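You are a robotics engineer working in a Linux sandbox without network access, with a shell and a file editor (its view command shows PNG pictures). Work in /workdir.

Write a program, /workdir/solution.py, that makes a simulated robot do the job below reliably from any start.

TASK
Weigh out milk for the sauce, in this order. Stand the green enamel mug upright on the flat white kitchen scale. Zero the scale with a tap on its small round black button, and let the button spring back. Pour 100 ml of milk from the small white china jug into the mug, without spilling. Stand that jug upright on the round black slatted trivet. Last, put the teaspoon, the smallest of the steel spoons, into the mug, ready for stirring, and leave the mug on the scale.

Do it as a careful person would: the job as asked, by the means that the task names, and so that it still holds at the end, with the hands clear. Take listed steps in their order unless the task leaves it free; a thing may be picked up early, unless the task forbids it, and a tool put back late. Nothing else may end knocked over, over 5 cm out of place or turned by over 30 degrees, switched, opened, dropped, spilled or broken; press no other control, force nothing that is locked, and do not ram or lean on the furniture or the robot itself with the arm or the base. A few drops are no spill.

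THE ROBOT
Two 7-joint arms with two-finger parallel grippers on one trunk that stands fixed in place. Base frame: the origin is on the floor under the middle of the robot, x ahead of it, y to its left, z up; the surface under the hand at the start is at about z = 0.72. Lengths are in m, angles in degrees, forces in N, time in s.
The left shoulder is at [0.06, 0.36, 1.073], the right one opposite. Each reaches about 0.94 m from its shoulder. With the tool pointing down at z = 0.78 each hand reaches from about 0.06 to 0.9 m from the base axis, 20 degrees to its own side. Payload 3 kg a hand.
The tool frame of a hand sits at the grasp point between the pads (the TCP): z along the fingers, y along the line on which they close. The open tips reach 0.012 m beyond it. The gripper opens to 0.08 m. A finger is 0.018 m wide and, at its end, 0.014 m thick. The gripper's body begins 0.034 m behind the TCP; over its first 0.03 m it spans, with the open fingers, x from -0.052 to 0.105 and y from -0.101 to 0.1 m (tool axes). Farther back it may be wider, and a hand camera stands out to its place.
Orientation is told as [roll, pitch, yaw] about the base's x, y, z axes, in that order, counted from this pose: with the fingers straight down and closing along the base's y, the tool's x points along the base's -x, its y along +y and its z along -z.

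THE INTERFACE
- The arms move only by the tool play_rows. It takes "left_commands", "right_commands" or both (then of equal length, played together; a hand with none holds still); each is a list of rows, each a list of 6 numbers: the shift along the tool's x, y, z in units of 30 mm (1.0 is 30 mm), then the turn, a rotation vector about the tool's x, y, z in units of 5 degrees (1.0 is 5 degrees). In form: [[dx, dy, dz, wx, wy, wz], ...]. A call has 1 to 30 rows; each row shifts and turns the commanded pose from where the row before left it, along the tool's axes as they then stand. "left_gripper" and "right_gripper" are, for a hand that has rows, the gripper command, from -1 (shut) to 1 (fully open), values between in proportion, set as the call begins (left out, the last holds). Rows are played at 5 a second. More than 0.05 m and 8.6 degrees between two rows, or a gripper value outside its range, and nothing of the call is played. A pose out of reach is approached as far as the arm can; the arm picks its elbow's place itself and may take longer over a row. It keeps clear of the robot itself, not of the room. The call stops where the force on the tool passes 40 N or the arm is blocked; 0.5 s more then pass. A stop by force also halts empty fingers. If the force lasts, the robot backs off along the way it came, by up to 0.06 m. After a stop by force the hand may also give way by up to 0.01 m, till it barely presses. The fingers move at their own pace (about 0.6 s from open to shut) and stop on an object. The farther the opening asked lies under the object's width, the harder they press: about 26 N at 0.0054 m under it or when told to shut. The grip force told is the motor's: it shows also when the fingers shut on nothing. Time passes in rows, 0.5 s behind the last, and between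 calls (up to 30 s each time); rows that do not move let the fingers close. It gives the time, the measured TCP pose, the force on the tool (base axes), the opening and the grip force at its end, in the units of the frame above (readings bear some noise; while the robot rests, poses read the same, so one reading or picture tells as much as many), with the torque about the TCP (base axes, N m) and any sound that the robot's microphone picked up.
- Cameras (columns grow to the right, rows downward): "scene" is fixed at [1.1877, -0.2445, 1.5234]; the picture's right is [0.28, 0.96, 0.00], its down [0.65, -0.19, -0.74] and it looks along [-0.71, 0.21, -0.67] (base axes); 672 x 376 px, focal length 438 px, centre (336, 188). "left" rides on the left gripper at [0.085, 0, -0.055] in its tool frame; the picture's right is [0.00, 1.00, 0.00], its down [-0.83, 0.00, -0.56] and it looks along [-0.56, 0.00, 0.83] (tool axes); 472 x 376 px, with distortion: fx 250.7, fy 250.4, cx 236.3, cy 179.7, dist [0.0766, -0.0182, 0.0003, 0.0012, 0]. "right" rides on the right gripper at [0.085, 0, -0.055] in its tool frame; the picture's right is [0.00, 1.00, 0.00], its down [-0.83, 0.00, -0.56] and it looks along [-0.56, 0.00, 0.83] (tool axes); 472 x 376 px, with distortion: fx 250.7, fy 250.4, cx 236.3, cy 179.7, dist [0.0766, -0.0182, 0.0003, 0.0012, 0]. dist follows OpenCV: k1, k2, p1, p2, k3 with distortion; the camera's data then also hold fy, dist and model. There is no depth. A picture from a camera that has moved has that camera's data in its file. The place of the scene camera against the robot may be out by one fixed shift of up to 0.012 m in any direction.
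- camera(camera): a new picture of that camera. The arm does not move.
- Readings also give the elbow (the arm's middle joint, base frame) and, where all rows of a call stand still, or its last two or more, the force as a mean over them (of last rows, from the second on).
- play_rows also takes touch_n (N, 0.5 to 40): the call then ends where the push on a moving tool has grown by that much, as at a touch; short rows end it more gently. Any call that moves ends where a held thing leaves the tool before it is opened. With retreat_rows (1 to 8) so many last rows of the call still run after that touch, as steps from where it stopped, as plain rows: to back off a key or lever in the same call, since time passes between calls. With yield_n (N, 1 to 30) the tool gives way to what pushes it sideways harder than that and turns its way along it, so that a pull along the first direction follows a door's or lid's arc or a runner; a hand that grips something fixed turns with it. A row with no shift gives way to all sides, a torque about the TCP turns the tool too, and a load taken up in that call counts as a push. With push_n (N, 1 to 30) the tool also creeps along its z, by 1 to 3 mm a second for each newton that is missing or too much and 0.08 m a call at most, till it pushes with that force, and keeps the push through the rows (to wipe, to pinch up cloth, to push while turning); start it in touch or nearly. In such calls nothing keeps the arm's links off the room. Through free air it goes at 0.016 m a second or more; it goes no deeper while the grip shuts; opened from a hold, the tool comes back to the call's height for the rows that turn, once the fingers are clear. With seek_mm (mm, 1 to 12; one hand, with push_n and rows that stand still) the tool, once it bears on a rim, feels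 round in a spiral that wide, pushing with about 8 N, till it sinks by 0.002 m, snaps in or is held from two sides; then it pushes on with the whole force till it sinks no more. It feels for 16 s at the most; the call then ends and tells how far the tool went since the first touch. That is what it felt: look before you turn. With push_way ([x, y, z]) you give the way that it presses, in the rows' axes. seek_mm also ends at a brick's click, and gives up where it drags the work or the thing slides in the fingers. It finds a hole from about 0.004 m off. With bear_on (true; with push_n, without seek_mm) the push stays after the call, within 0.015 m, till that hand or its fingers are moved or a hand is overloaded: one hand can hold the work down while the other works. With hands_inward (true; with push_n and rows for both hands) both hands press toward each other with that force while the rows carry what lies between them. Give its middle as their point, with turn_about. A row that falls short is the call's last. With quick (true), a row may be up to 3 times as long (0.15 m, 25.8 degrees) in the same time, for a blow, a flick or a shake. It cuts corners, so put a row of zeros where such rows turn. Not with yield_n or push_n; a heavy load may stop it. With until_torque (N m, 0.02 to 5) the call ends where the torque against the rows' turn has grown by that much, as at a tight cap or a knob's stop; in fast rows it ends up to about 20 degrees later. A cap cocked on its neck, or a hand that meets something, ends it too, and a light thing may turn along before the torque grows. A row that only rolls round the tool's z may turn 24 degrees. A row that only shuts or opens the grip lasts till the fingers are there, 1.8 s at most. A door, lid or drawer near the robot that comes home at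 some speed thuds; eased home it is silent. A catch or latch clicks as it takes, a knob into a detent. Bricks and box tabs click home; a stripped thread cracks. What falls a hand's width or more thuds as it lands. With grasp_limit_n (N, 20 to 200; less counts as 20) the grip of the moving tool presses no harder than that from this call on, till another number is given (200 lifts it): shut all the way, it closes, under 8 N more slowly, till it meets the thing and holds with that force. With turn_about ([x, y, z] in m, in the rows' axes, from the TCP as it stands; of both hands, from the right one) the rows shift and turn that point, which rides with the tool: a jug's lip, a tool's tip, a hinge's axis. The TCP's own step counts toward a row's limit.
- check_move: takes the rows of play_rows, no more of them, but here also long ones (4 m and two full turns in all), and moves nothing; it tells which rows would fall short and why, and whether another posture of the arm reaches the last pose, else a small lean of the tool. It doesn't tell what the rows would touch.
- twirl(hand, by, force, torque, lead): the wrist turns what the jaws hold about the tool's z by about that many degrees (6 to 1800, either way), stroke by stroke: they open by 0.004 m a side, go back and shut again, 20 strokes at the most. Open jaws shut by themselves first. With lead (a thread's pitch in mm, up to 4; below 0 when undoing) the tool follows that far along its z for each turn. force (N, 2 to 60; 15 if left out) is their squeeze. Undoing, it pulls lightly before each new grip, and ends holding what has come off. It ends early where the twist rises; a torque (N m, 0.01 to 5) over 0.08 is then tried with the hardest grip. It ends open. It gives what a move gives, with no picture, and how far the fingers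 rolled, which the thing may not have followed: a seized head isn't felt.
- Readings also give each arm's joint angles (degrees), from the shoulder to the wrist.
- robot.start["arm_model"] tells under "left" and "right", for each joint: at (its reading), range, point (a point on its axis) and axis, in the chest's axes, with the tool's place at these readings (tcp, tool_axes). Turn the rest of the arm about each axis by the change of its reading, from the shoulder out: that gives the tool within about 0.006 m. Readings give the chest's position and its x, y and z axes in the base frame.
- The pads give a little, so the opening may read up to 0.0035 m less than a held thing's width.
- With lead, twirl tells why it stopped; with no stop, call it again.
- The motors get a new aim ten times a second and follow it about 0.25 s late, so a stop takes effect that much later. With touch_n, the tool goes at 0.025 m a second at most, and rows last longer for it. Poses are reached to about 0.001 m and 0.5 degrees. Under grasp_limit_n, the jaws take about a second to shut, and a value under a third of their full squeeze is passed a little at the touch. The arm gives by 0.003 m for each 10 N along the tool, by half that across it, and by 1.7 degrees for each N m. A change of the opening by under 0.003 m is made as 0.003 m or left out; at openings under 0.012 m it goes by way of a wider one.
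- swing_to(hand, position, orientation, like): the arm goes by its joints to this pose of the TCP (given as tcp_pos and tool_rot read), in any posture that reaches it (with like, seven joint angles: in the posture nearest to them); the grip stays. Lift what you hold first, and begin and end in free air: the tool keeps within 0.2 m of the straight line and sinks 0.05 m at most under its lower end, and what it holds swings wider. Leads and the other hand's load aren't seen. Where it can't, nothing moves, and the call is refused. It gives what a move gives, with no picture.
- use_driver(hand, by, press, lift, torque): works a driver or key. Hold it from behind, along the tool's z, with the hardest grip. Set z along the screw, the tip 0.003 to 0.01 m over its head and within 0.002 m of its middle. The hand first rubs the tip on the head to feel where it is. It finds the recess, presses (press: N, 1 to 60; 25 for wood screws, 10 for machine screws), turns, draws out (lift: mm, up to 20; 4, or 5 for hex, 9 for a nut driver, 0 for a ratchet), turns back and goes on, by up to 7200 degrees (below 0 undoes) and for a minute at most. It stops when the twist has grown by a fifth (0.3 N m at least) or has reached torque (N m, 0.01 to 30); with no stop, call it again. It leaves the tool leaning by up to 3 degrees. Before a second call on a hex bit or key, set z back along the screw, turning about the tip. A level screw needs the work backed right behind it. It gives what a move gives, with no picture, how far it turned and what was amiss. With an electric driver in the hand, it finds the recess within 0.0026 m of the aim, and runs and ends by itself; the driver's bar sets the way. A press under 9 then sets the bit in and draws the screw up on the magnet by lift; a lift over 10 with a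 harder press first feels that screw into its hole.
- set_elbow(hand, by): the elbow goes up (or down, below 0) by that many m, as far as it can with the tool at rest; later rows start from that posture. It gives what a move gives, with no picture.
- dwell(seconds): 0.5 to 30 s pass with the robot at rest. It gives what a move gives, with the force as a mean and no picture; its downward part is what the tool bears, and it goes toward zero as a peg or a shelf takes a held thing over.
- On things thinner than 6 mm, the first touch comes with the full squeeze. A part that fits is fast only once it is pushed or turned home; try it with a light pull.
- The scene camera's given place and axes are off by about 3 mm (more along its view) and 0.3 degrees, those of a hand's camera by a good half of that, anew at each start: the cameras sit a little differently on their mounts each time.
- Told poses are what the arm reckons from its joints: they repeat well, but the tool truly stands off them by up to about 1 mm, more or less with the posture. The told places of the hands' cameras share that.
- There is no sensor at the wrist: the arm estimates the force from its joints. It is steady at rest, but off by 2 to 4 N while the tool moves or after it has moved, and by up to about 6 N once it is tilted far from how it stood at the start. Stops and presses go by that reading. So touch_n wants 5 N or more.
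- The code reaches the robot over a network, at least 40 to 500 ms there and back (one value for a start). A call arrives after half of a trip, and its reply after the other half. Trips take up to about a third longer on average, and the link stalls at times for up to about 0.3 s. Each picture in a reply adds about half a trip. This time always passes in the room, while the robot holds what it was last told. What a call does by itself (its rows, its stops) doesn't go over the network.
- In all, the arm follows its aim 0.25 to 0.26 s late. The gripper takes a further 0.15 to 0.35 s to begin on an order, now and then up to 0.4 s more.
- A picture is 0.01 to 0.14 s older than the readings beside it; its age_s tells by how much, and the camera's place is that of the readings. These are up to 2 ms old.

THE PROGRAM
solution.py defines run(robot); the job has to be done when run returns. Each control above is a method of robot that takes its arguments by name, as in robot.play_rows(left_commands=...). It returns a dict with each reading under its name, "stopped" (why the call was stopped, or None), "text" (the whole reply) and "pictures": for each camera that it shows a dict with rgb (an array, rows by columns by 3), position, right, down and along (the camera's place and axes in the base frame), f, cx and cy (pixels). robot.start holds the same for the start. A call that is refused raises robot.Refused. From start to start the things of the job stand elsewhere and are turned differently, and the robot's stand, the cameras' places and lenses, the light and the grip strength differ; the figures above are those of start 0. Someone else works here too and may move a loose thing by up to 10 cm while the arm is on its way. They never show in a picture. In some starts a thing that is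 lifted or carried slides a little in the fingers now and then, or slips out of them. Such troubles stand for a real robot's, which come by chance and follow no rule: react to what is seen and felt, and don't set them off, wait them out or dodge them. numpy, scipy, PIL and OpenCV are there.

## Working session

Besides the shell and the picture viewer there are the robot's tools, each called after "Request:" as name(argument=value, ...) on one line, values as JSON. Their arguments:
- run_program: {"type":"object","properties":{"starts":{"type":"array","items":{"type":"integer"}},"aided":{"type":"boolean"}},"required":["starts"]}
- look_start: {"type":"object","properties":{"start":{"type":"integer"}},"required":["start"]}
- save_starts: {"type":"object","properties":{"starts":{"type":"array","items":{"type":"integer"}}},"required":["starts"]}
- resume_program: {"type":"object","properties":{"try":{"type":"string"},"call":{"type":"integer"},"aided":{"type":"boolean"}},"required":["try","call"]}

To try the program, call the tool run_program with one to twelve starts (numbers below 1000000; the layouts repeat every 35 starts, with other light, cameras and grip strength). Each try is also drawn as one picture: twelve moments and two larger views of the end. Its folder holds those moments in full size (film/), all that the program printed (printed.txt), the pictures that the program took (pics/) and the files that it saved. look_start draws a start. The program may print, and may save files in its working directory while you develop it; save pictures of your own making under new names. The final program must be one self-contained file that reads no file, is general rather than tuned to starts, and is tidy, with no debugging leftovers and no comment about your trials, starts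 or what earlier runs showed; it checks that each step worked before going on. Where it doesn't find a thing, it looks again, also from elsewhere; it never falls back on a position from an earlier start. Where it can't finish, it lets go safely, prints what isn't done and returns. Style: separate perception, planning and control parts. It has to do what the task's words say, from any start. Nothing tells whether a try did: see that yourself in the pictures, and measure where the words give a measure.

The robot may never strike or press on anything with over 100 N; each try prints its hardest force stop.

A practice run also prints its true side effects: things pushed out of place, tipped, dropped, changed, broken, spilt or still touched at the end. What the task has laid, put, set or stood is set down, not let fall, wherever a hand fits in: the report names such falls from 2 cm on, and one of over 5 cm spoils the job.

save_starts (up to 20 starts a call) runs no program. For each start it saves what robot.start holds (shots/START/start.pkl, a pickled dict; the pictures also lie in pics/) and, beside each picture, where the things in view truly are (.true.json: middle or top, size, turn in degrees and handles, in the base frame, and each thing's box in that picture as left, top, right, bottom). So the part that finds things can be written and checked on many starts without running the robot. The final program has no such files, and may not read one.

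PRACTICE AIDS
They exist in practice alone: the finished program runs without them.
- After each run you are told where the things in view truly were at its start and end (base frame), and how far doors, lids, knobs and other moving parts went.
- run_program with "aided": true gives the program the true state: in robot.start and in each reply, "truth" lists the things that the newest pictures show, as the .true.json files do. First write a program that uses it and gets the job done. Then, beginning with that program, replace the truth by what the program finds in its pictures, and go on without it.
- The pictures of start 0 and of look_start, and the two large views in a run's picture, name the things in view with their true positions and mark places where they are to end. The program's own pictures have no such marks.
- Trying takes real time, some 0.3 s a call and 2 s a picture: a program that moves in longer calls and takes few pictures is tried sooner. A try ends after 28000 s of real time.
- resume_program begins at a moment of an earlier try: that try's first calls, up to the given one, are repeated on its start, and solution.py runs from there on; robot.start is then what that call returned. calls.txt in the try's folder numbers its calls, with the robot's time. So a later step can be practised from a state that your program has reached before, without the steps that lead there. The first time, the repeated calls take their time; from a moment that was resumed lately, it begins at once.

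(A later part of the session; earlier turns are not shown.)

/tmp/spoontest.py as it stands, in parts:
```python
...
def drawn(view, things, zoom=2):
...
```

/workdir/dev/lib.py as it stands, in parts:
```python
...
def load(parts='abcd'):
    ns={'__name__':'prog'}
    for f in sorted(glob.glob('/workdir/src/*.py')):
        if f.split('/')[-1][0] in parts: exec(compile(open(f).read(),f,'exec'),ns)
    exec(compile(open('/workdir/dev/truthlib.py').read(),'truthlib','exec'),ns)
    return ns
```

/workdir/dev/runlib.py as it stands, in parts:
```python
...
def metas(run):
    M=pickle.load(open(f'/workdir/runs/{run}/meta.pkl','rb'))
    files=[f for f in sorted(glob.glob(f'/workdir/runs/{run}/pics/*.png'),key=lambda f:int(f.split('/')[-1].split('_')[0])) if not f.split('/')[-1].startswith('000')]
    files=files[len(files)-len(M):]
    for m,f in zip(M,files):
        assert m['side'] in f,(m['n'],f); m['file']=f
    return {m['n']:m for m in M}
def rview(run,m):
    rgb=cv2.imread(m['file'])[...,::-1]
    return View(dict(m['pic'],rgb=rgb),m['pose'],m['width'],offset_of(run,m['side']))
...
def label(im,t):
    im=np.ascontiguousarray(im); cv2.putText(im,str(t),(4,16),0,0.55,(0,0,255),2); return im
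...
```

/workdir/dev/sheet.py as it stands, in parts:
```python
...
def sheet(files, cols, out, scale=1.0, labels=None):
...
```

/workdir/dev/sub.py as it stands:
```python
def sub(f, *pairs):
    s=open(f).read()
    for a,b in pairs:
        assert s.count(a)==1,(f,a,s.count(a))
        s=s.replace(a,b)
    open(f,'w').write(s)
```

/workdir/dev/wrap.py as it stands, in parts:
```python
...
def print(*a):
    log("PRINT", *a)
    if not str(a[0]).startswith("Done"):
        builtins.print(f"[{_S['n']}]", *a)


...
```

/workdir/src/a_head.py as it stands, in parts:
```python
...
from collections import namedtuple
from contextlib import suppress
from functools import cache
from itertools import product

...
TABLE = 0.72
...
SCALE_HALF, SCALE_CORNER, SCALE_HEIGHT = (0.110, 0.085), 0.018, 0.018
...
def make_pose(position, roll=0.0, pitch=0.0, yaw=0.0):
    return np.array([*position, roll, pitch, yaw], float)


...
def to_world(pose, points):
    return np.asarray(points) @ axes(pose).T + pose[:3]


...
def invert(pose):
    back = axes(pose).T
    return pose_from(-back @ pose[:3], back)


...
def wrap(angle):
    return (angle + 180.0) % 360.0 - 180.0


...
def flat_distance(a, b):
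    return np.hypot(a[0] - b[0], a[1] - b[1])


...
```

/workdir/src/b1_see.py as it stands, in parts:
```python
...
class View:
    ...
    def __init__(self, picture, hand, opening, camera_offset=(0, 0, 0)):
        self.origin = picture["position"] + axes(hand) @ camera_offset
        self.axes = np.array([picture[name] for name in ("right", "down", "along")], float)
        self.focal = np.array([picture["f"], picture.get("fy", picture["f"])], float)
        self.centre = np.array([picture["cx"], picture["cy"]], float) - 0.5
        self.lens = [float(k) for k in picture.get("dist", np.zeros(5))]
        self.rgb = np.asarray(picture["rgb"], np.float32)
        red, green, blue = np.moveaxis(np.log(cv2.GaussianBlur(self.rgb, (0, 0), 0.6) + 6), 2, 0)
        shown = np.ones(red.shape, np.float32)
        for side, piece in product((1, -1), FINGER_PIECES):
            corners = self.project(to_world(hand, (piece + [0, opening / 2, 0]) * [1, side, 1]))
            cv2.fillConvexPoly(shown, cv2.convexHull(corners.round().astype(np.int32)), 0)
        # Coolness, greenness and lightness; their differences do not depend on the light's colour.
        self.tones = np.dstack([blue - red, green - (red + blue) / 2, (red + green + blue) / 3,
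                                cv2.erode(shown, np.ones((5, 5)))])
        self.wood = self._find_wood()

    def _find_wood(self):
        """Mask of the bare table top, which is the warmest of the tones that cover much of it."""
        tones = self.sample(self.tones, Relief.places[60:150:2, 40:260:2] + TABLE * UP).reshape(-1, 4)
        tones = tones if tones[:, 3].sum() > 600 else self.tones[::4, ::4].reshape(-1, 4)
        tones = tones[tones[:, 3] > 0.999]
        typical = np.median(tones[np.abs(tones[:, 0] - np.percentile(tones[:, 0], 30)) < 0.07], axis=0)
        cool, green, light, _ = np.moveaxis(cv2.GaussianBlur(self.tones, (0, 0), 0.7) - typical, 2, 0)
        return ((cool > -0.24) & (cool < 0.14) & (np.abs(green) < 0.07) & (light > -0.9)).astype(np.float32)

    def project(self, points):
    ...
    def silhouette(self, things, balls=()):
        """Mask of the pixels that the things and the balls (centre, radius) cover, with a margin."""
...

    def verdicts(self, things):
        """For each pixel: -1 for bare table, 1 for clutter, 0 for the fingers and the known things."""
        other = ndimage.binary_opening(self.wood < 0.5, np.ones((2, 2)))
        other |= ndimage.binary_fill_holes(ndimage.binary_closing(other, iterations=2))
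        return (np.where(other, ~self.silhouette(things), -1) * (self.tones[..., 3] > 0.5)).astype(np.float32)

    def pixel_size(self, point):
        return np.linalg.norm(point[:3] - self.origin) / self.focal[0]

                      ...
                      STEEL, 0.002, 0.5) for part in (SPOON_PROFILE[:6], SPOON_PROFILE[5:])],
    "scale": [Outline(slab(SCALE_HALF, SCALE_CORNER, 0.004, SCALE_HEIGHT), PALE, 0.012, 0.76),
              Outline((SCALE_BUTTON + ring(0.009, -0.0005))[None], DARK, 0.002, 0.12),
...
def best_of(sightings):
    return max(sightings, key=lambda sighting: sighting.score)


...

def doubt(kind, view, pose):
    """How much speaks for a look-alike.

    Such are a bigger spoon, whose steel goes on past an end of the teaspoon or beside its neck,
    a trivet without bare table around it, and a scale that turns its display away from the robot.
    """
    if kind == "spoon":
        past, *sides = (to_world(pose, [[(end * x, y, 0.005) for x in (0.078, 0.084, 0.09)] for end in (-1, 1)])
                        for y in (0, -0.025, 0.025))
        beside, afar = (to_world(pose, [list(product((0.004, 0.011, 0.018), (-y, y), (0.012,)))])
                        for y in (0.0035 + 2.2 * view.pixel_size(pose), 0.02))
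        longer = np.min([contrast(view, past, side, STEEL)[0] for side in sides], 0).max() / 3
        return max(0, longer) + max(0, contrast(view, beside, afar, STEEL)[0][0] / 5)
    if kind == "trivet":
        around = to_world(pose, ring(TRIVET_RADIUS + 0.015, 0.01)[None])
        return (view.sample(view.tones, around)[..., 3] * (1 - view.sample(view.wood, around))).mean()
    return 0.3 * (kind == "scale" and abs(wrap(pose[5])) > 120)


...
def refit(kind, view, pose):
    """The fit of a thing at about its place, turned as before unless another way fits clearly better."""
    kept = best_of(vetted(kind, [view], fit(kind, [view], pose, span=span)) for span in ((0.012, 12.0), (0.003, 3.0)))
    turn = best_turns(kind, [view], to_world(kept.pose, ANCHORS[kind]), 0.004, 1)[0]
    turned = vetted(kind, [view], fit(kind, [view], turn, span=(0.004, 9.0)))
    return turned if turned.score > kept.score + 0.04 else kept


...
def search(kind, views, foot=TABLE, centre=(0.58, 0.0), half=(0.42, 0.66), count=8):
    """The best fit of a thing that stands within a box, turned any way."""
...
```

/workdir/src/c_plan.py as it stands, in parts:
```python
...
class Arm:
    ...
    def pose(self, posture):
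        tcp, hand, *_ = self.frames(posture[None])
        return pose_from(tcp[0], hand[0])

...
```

View /workdir/view/a.png

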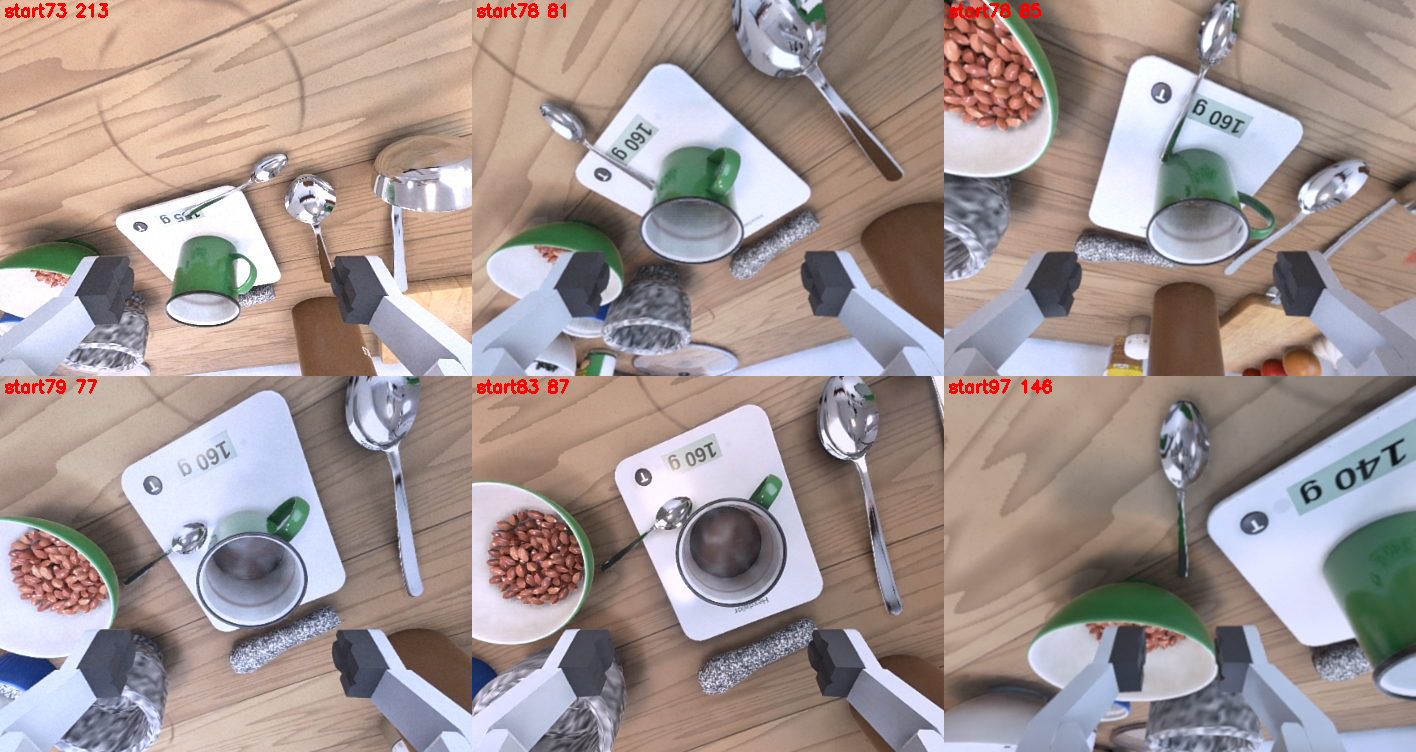

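```bash
cd /workdir && cp -r src dev/src_before_C && cat dev/sub.py dev/lib.py dev/truthlib.py | head -90 && cd dev && python - <<'E'
import pickle
for r,n in (('73',213),('78',81),('79',77),('83',87),('97',146)):
    M={m['n']:m for m in pickle.load(open(f'/workdir/runs/025_start{r}/meta.pkl','rb'))}
    print(r,M[n]['truth'].get('teaspoon'), M[n]['things']['scale'].round(3), [k for k in M if k>n-12][:30])
E
```

```text
def sub(f, *pairs):
    s=open(f).read()
    for a,b in pairs:
        assert s.count(a)==1,(f,a,s.count(a))
        s=s.replace(a,b)
    open(f,'w').write(s)
"""Load the program's parts into one namespace, plus helpers that use the truth."""
import glob, sys, numpy as np
sys.path.insert(0,'/workdir/dev')
def load(parts='abcd'):
    ns={'__name__':'prog'}
    for f in sorted(glob.glob('/workdir/src/*.py')):
        if f.split('/')[-1][0] in parts: exec(compile(open(f).read(),f,'exec'),ns)
    exec(compile(open('/workdir/dev/truthlib.py').read(),'truthlib','exec'),ns)
    return ns

TRUE_NAMES = {"mug": "enamel mug", "jug": "milk jug", "spoon": "teaspoon", "scale": "kitchen scale", "trivet": "trivet"}


CLUSTER = {"kitchen scale": (-0.018, 0, 0.17, 0.22, -90, 0.738), "ladle": (0.017, 0.255, 0.309, 0.082, 180, 0.807),
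           "groundnut bowl": (-0.068, -0.195, 0.15, 0.148, 180, 0.788), "mortar": (0.082, -0.22, 0.13, 0.127, 180, 0.81),
           "serving spoon": (0.017, 0.155, 0.268, 0.057, 180, 0.742), "salt dish": (0.042, -0.365, 0.09, 0.088, 180, 0.766),
           "pestle": (0.132, -0.015, 0.15, 0.04, 90, 0.759), "utensil crock": (0.257, 0.125, 0.11, 0.11, 0, 0.88),
           "bowl of boiled managu": (0.0, -0.55, 0.2, 0.2, 0, 0.8)}


def completed(T):
    T = dict(T)
    pan = T["kitchen scale pan"]["top"]
    for name, (dx, dy, a, b, yaw, top) in CLUSTER.items():
        T.setdefault(name, {"centre": [pan[0] + dx, pan[1] + dy, 0], "size": [a, b], "yaw": yaw, "foot_top_z": [TABLE, top]})
    return T


def true_pose(T, kind):
    t = T.get(TRUE_NAMES[kind])
    if t is None:
        return None
    yaw = t["yaw"]
    if kind == "trivet":
        c = t.get("centre", t.get("top"))
        return make_pose((c[0], c[1], TABLE))
    c, foot = np.array(t["centre"], float), t["foot_top_z"][0]
    if kind == "mug":
        c = c - 0.016 * heading(yaw)
    if kind == "jug":
        c, yaw = c - 0.0175 * heading(yaw), yaw + 180
    if kind == "scale":
        yaw += 90
    return make_pose((c[0], c[1], foot), yaw=wrap(yaw))


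def true_relief(T):
    relief = Relief(np.full(Relief.SHAPE, TABLE), np.zeros(Relief.SHAPE, bool))
    P = relief.places
    for name, t in T.items():
        if "foot_top_z" not in t or name in ("enamel mug", "milk jug", "teaspoon") or t["foot_top_z"][0] > 0.76:
            continue
        local = (P - [*t["centre"][:2], 0]) @ axes(make_pose((0, 0, 0), yaw=t["yaw"]))
        a, b = t["size"][0] / 2, t["size"][1] / 2
        top = t["foot_top_z"][1]
        if abs(a - b) < 0.006:
            inside = np.hypot(local[..., 0], local[..., 1]) < a
        else:
            inside = (np.abs(local[..., 0]) < a) & (np.abs(local[..., 1]) < b)
        if name == "ladle":
            inside &= (local[..., 0] > a - 0.08) | (np.abs(local[..., 1]) < 0.012)
        relief.heights[inside] = np.maximum(relief.heights[inside], top)
    pan = T["kitchen scale"]["centre"]
    relief.clear[:] = (relief.heights <= TABLE) & (P[..., 0] > pan[0] - 0.42) & (P[..., 1] < pan[1] + 0.52)
    return relief


def view_of(pic, state, side):
    hand = np.r_[state[side + "_tcp_pos"], state[side + "_tool_rot"]]
    return View(pic, hand, state[side + "_gripper_width"], camera_offset(pic, hand, pic))


def load_view(f):
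    import pickle
    d = pickle.load(open(f, "rb"))
    return view_of(d["pic"], d["state"], "left" if "left" in f.split("/")[-1] else "right"), d


def drawn(view, things, zoom=2):
    im = cv2.resize(view.rgb[:, :, ::-1].astype(np.uint8), None, fx=zoom, fy=zoom, interpolation=cv2.INTER_CUBIC)
    for c in cv2.findContours((view.tones[..., 3] < 0.5).astype(np.uint8), cv2.RETR_LIST, cv2.CHAIN_APPROX_NONE)[0]:
        cv2.polylines(im, [c * zoom], True, (0, 255, 255))
    for kind, pose in things:
        if pose is None:
73 {'name': 'teaspoon', 'centre': [0.72, 0.121, 0.737], 'size': [0.14, 0.029, 0.014], 'yaw': 103.0, 'tilt': 12, 'foot_top_z': [0.716, 0.758], 'handles': [[0.725, 0.103, 0.74]]} [ 0.826  0.044  0.72   0.    -0.    -0.27 ] [204, 209, 213, 217, 222, 224, 227, 229, 231, 233, 235, 240]
78 {'name': 'teaspoon', 'centre': [0.731, 0.014, 0.737], 'size': [0.14, 0.029, 0.014], 'yaw': 180.0, 'tilt': 12, 'foot_top_z': [0.716, 0.758], 'handles': [[0.75, 0.014, 0.741]]} [ 0.825  0.043  0.72   0.    -0.    -0.506] [74, 76, 81, 85, 89, 92, 93, 95, 98, 101, 104, 107, 110]
79 {'name': 'teaspoon', 'centre': [0.708, -0.048, 0.738], 'size': [0.14, 0.029, 0.014], 'yaw': 101.0, 'tilt': 16, 'foot_top_z': [0.716, 0.759], 'handles': [[0.712, -0.067, 0.734]]} [ 0.727  0.042  0.72   0.    -0.    -0.794] [70, 72, 77, 81, 85, 88, 89, 91, 94, 97, 100, 103, 106]
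83 {'name': 'teaspoon', 'centre': [0.596, 0.061, 0.738], 'size': [0.14, 0.029, 0.014], 'yaw': 104.0, 'tilt': 10, 'foot_top_z': [0.718, 0.757], 'handles': [[0.601, 0.043, 0.734]]} [ 0.629  0.146  0.72   0.    -0.     0.318] [80, 82, 87, 91, 95, 98, 99, 101, 104, 107, 110, 113, 116]
97 {'name': 'teaspoon', 'centre': [0.713, 0.05, 0.727], 'size': [0.14, 0.029, 0.014], 'yaw': 142.0, 'tilt': 13, 'foot_top_z': [0.717, 0.738], 'handles': [[0.729, 0.039, 0.727]]} [ 0.829  0.145  0.72   0.    -0.    -0.091] [135, 142, 146, 148, 155, 160, 162]
```

```bash
cd /workdir && python - <<'E'
import sys; sys.path.insert(0,'dev')
from sub import sub
sub('src/a_head.py',
("from contextlib import suppress\n","from contextlib import suppress\nfrom copy import copy\n"),
)
sub('src/b1_see.py',
('''        self.wood = self._find_wood()

    def _find_wood(self):
        """Mask of the bare table top, which is the warmest of the tones that cover much of it."""
''','''        self.wood_tones = self._wood_tones()
        cool, green, light, _ = np.moveaxis(cv2.GaussianBlur(self.tones, (0, 0), 0.7) - self.wood_tones, 2, 0)
        self.wood = ((cool > -0.24) & (cool < 0.14) & (np.abs(green) < 0.07) & (light > -0.9)).astype(np.float32)

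    def _wood_tones(self):
        """The tones of the bare table top, which are the warmest of those that cover much of it."""
'''),
('''        typical = np.median(tones[np.abs(tones[:, 0] - np.percentile(tones[:, 0], 30)) < 0.07], axis=0)
        cool, green, light, _ = np.moveaxis(cv2.GaussianBlur(self.tones, (0, 0), 0.7) - typical, 2, 0)
        return ((cool > -0.24) & (cool < 0.14) & (np.abs(green) < 0.07) & (light > -0.9)).astype(np.float32)
''','''        return np.median(tones[np.abs(tones[:, 0] - np.percentile(tones[:, 0], 30)) < 0.07], axis=0)
'''),
('''    def verdicts(self, things):''','''    def without_scale(self, scale):
        """A copy in which the scale looks like bare table, so that steel stands out on it too."""
        light = np.ascontiguousarray(self.tones[..., 2])
        darkness = cv2.morphologyEx(light, cv2.MORPH_BLACKHAT, np.ones([int(0.03 / self.pixel_size(scale)) | 1] * 2))
        plain = np.clip(1.5 - darkness / 0.12, 0, 1) * self.silhouette({"scale": scale})
        view = copy(self)
        view.tones = self.tones + plain[..., None] * (self.wood_tones - self.tones) * np.float32([1, 1, 1, 0])
        view.wood = np.maximum(self.wood, plain)
        return view

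    def verdicts(self, things):'''),
('''def doubt(kind, view, pose):''','''def settled(spoon, scale):
    """The spoon's pose as it rests on its two ends: on the table, on the scale or across its edge."""
    ends = to_world(make_pose(spoon[:3], yaw=spoon[5]), np.outer(SPOON_RESTS, (1, 0, 0)))
    tail, bowl = SCALE_HEIGHT * (np.abs(to_world(invert(scale), ends)[:, :2]) < SCALE_HALF).all(1)
    return make_pose((*spoon[:2], TABLE + np.interp(0, SPOON_RESTS, (tail, bowl))), yaw=spoon[5],
                     pitch=np.degrees(np.arcsin((tail - bowl) / np.ptp(SPOON_RESTS))))


def doubt(kind, view, pose):'''),
)
sub('src/a_head.py',
('''SCALE_HALF, SCALE_CORNER''','''SPOON_RESTS = (-0.066, 0.046)  # where it touches what it lies on
SCALE_HALF, SCALE_CORNER'''))
E
cat > dev/t_onscale.py <<'E'
from runlib import *
import time
ims=[]
for r in (73,78,79,83,97):
    run=f'025_start{r}'; M=metas(run)
    for n,m in M.items():
        t=m['truth'].get('teaspoon')
        if not t or m['load'] or 'scale' not in m['things'] or t['tilt']>30: continue
        c=np.array(t['centre']); sc=m['things']['scale']
        if flat_distance(c,sc)>0.2 or flat_distance(m['pose'],c)>0.16: continue
        v=rview(run,m); b=v.without_scale(sc); out=[]
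        for w in (v,b):
            s=best_of(search('spoon',[w],f,centre=c[:2]+0.03,half=(0.16,0.16),count=4) for f in (TABLE,TABLE+0.018))
            s2=refit('spoon',w,settled(s.pose,sc))
            out.append(f"{s.score:.2f} {s2.score:.2f} d={flat_distance(s2.pose,c)*1000:.0f} a={wrap(s2.pose[5]-t['yaw']):.0f} z={s2.pose[2]:.3f}")
        print(r,n,c[2],*out,sep=' | ')
        im=np.clip((b.tones[...,0]-b.wood_tones[0])*400+60,0,255).astype(np.uint8); b2=copy(b); b2.rgb=np.dstack([im]*3).astype(np.float32)
        ims.append(label(drawn(b2,[('spoon',s2.pose)],1),f'{r} {n}'))
sheet(ims[::2][:12],4,'/workdir/view/a.png')
E
cd dev && OMP_NUM_THREADS=1 python t_onscale.py
```

```text
73 | 73 | 0.737 | 0.38 0.47 d=6 a=5 z=0.727 | 0.38 0.31 d=173 a=50 z=0.738
73 | 77 | 0.737 | 0.36 0.51 d=5 a=4 z=0.727 | 0.58 0.50 d=27 a=167 z=0.729
73 | 81 | 0.737 | 0.48 0.48 d=212 a=81 z=0.720 | 0.48 0.48 d=212 a=81 z=0.720
73 | 106 | 0.737 | 0.48 0.39 d=188 a=82 z=0.720 | 0.39 0.31 d=27 a=177 z=0.728
73 | 110 | 0.737 | 0.32 0.44 d=4 a=5 z=0.728 | 0.46 0.44 d=10 a=6 z=0.720
73 | 114 | 0.737 | 0.59 0.65 d=4 a=1 z=0.728 | 0.72 0.73 d=3 a=0 z=0.728
73 | 116 | 0.737 | 0.52 0.52 d=3 a=3 z=0.720 | 0.58 0.58 d=3 a=-1 z=0.728
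73 | 123 | 0.737 | 0.41 0.41 d=224 a=84 z=0.720 | 0.41 0.41 d=224 a=84 z=0.720
73 | 127 | 0.737 | 0.33 0.09 d=310 a=98 z=0.720 | 0.41 0.43 d=8 a=8 z=0.718
73 | 131 | 0.737 | 0.67 0.65 d=3 a=-6 z=0.728 | 0.56 0.52 d=1 a=-2 z=0.728
73 | 136 | 0.737 | 0.37 0.42 d=2 a=0 z=0.727 | 0.49 0.60 d=4 a=-1 z=0.727
73 | 141 | 0.737 | 0.41 0.50 d=5 a=5 z=0.728 | 0.36 0.37 d=91 a=-171 z=0.720
73 | 145 | 0.737 | 0.50 0.48 d=4 a=3 z=0.727 | 0.51 0.61 d=2 a=-0 z=0.727
73 | 149 | 0.737 | 0.38 0.41 d=4 a=3 z=0.728 | 0.47 0.50 d=3 a=-1 z=0.728
73 | 174 | 0.737 | 0.41 0.51 d=4 a=3 z=0.727 | 0.53 0.37 d=3 a=2 z=0.725
73 | 178 | 0.737 | 0.33 0.24 d=41 a=86 z=0.722 | 0.49 0.49 d=24 a=177 z=0.739
73 | 183 | 0.737 | 0.48 0.31 d=148 a=78 z=0.720 | 0.44 0.48 d=5 a=-1 z=0.727
73 | 187 | 0.737 | 0.52 0.36 d=202 a=89 z=0.720 | 0.50 0.49 d=25 a=167 z=0.731
73 | 191 | 0.737 | 0.47 0.37 d=146 a=78 z=0.720 | 0.44 0.39 d=139 a=1 z=0.738
73 | 195 | 0.737 | 0.66 0.66 d=3 a=2 z=0.720 | 0.65 0.67 d=3 a=2 z=0.720
73 | 197 | 0.737 | 0.45 0.44 d=4 a=3 z=0.728 | 0.56 0.55 d=1 a=1 z=0.720
73 | 204 | 0.737 | 0.48 0.40 d=147 a=78 z=0.720 | 0.39 0.44 d=192 a=79 z=0.720
73 | 209 | 0.737 | 0.38 0.30 d=208 a=-102 z=0.720 | 0.50 0.53 d=2 a=0 z=0.727
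73 | 213 | 0.737 | 0.56 0.35 d=203 a=89 z=0.720 | 0.52 0.51 d=25 a=166 z=0.731
73 | 217 | 0.737 | 0.43 0.38 d=146 a=78 z=0.720 | 0.36 0.36 d=139 a=1 z=0.738
73 | 222 | 0.737 | 0.51 0.59 d=1 a=1 z=0.728 | 0.62 0.67 d=1 a=0 z=0.728
73 | 224 | 0.737 | 0.55 0.54 d=2 a=3 z=0.720 | 0.58 0.63 d=2 a=-2 z=0.728
73 | 227 | 0.737 | 0.46 0.53 d=4 a=-3 z=0.728 | 0.46 0.54 d=3 a=-3 z=0.728
78 | 81 | 0.737 | 0.49 0.48 d=7 a=-8 z=0.728 | 0.56 0.55 d=4 a=-4 z=0.727
78 | 85 | 0.737 | 0.47 0.46 d=3 a=3 z=0.728 | 0.62 0.66 d=2 a=2 z=0.727
79 | 77 | 0.738 | 0.40 0.40 d=124 a=-78 z=0.720 | 0.42 0.37 d=152 a=82 z=0.732
79 | 81 | 0.738 | 0.43 0.32 d=209 a=13 z=0.720 | 0.56 0.52 d=2 a=2 z=0.730
79 | 85 | 0.738 | 0.37 0.36 d=204 a=6 z=0.720 | 0.39 0.34 d=169 a=-160 z=0.731
83 | 87 | 0.738 | 0.37 0.34 d=148 a=-104 z=0.725 | 0.43 0.41 d=91 a=-21 z=0.738
83 | 91 | 0.738 | 0.44 0.43 d=207 a=167 z=0.720 | 0.49 0.46 d=117 a=-30 z=0.738
83 | 95 | 0.738 | 0.35 0.31 d=204 a=168 z=0.720 | 0.49 0.48 d=86 a=-27 z=0.738
97 | 95 | 0.727 | 0.76 0.76 d=1 a=2 z=0.720 | 0.32 0.33 d=230 a=119 z=0.738
97 | 99 | 0.727 | 0.39 0.39 d=14 a=-175 z=0.720 | 0.30 0.29 d=147 a=-59 z=0.738
97 | 104 | 0.727 | 0.74 0.74 d=2 a=1 z=0.720 | 0.71 0.71 d=2 a=1 z=0.720
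97 | 106 | 0.727 | 0.45 0.44 d=21 a=-178 z=0.720 | 0.34 0.34 d=117 a=93 z=0.738
97 | 114 | 0.727 | 0.41 0.41 d=14 a=-175 z=0.720 | 0.33 0.29 d=146 a=-56 z=0.738
97 | 119 | 0.727 | 0.72 0.72 d=3 a=1 z=0.720 | 0.64 0.64 d=3 a=1 z=0.720
97 | 121 | 0.727 | 0.45 0.46 d=20 a=-178 z=0.720 | 0.33 0.28 d=96 a=129 z=0.738
97 | 129 | 0.727 | 0.40 0.39 d=13 a=-175 z=0.720 | 0.33 0.30 d=148 a=-56 z=0.738
97 | 133 | 0.727 | 0.68 0.68 d=2 a=1 z=0.720 | 0.31 0.30 d=99 a=130 z=0.738
97 | 135 | 0.727 | 0.43 0.44 d=23 a=-177 z=0.720 | 0.39 0.44 d=23 a=-177 z=0.720
97 | 142 | 0.727 | 0.45 0.36 d=140 a=15 z=0.720 | 0.33 0.33 d=195 a=69 z=0.738
97 | 146 | 0.727 | 0.80 0.80 d=1 a=2 z=0.720 | 0.73 0.73 d=1 a=2 z=0.720
97 | 148 | 0.727 | 0.71 0.72 d=1 a=2 z=0.720 | 0.60 0.60 d=1 a=2 z=0.720
97 | 155 | 0.727 | 0.40 0.40 d=13 a=-175 z=0.720 | 0.33 0.29 d=147 a=-57 z=0.738
97 | 160 | 0.727 | 0.72 0.72 d=2 a=2 z=0.720 | 0.71 0.71 d=2 a=2 z=0.720
97 | 162 | 0.727 | 0.36 0.34 d=13 a=-179 z=0.720 | 0.34 0.31 d=95 a=129 z=0.738
```

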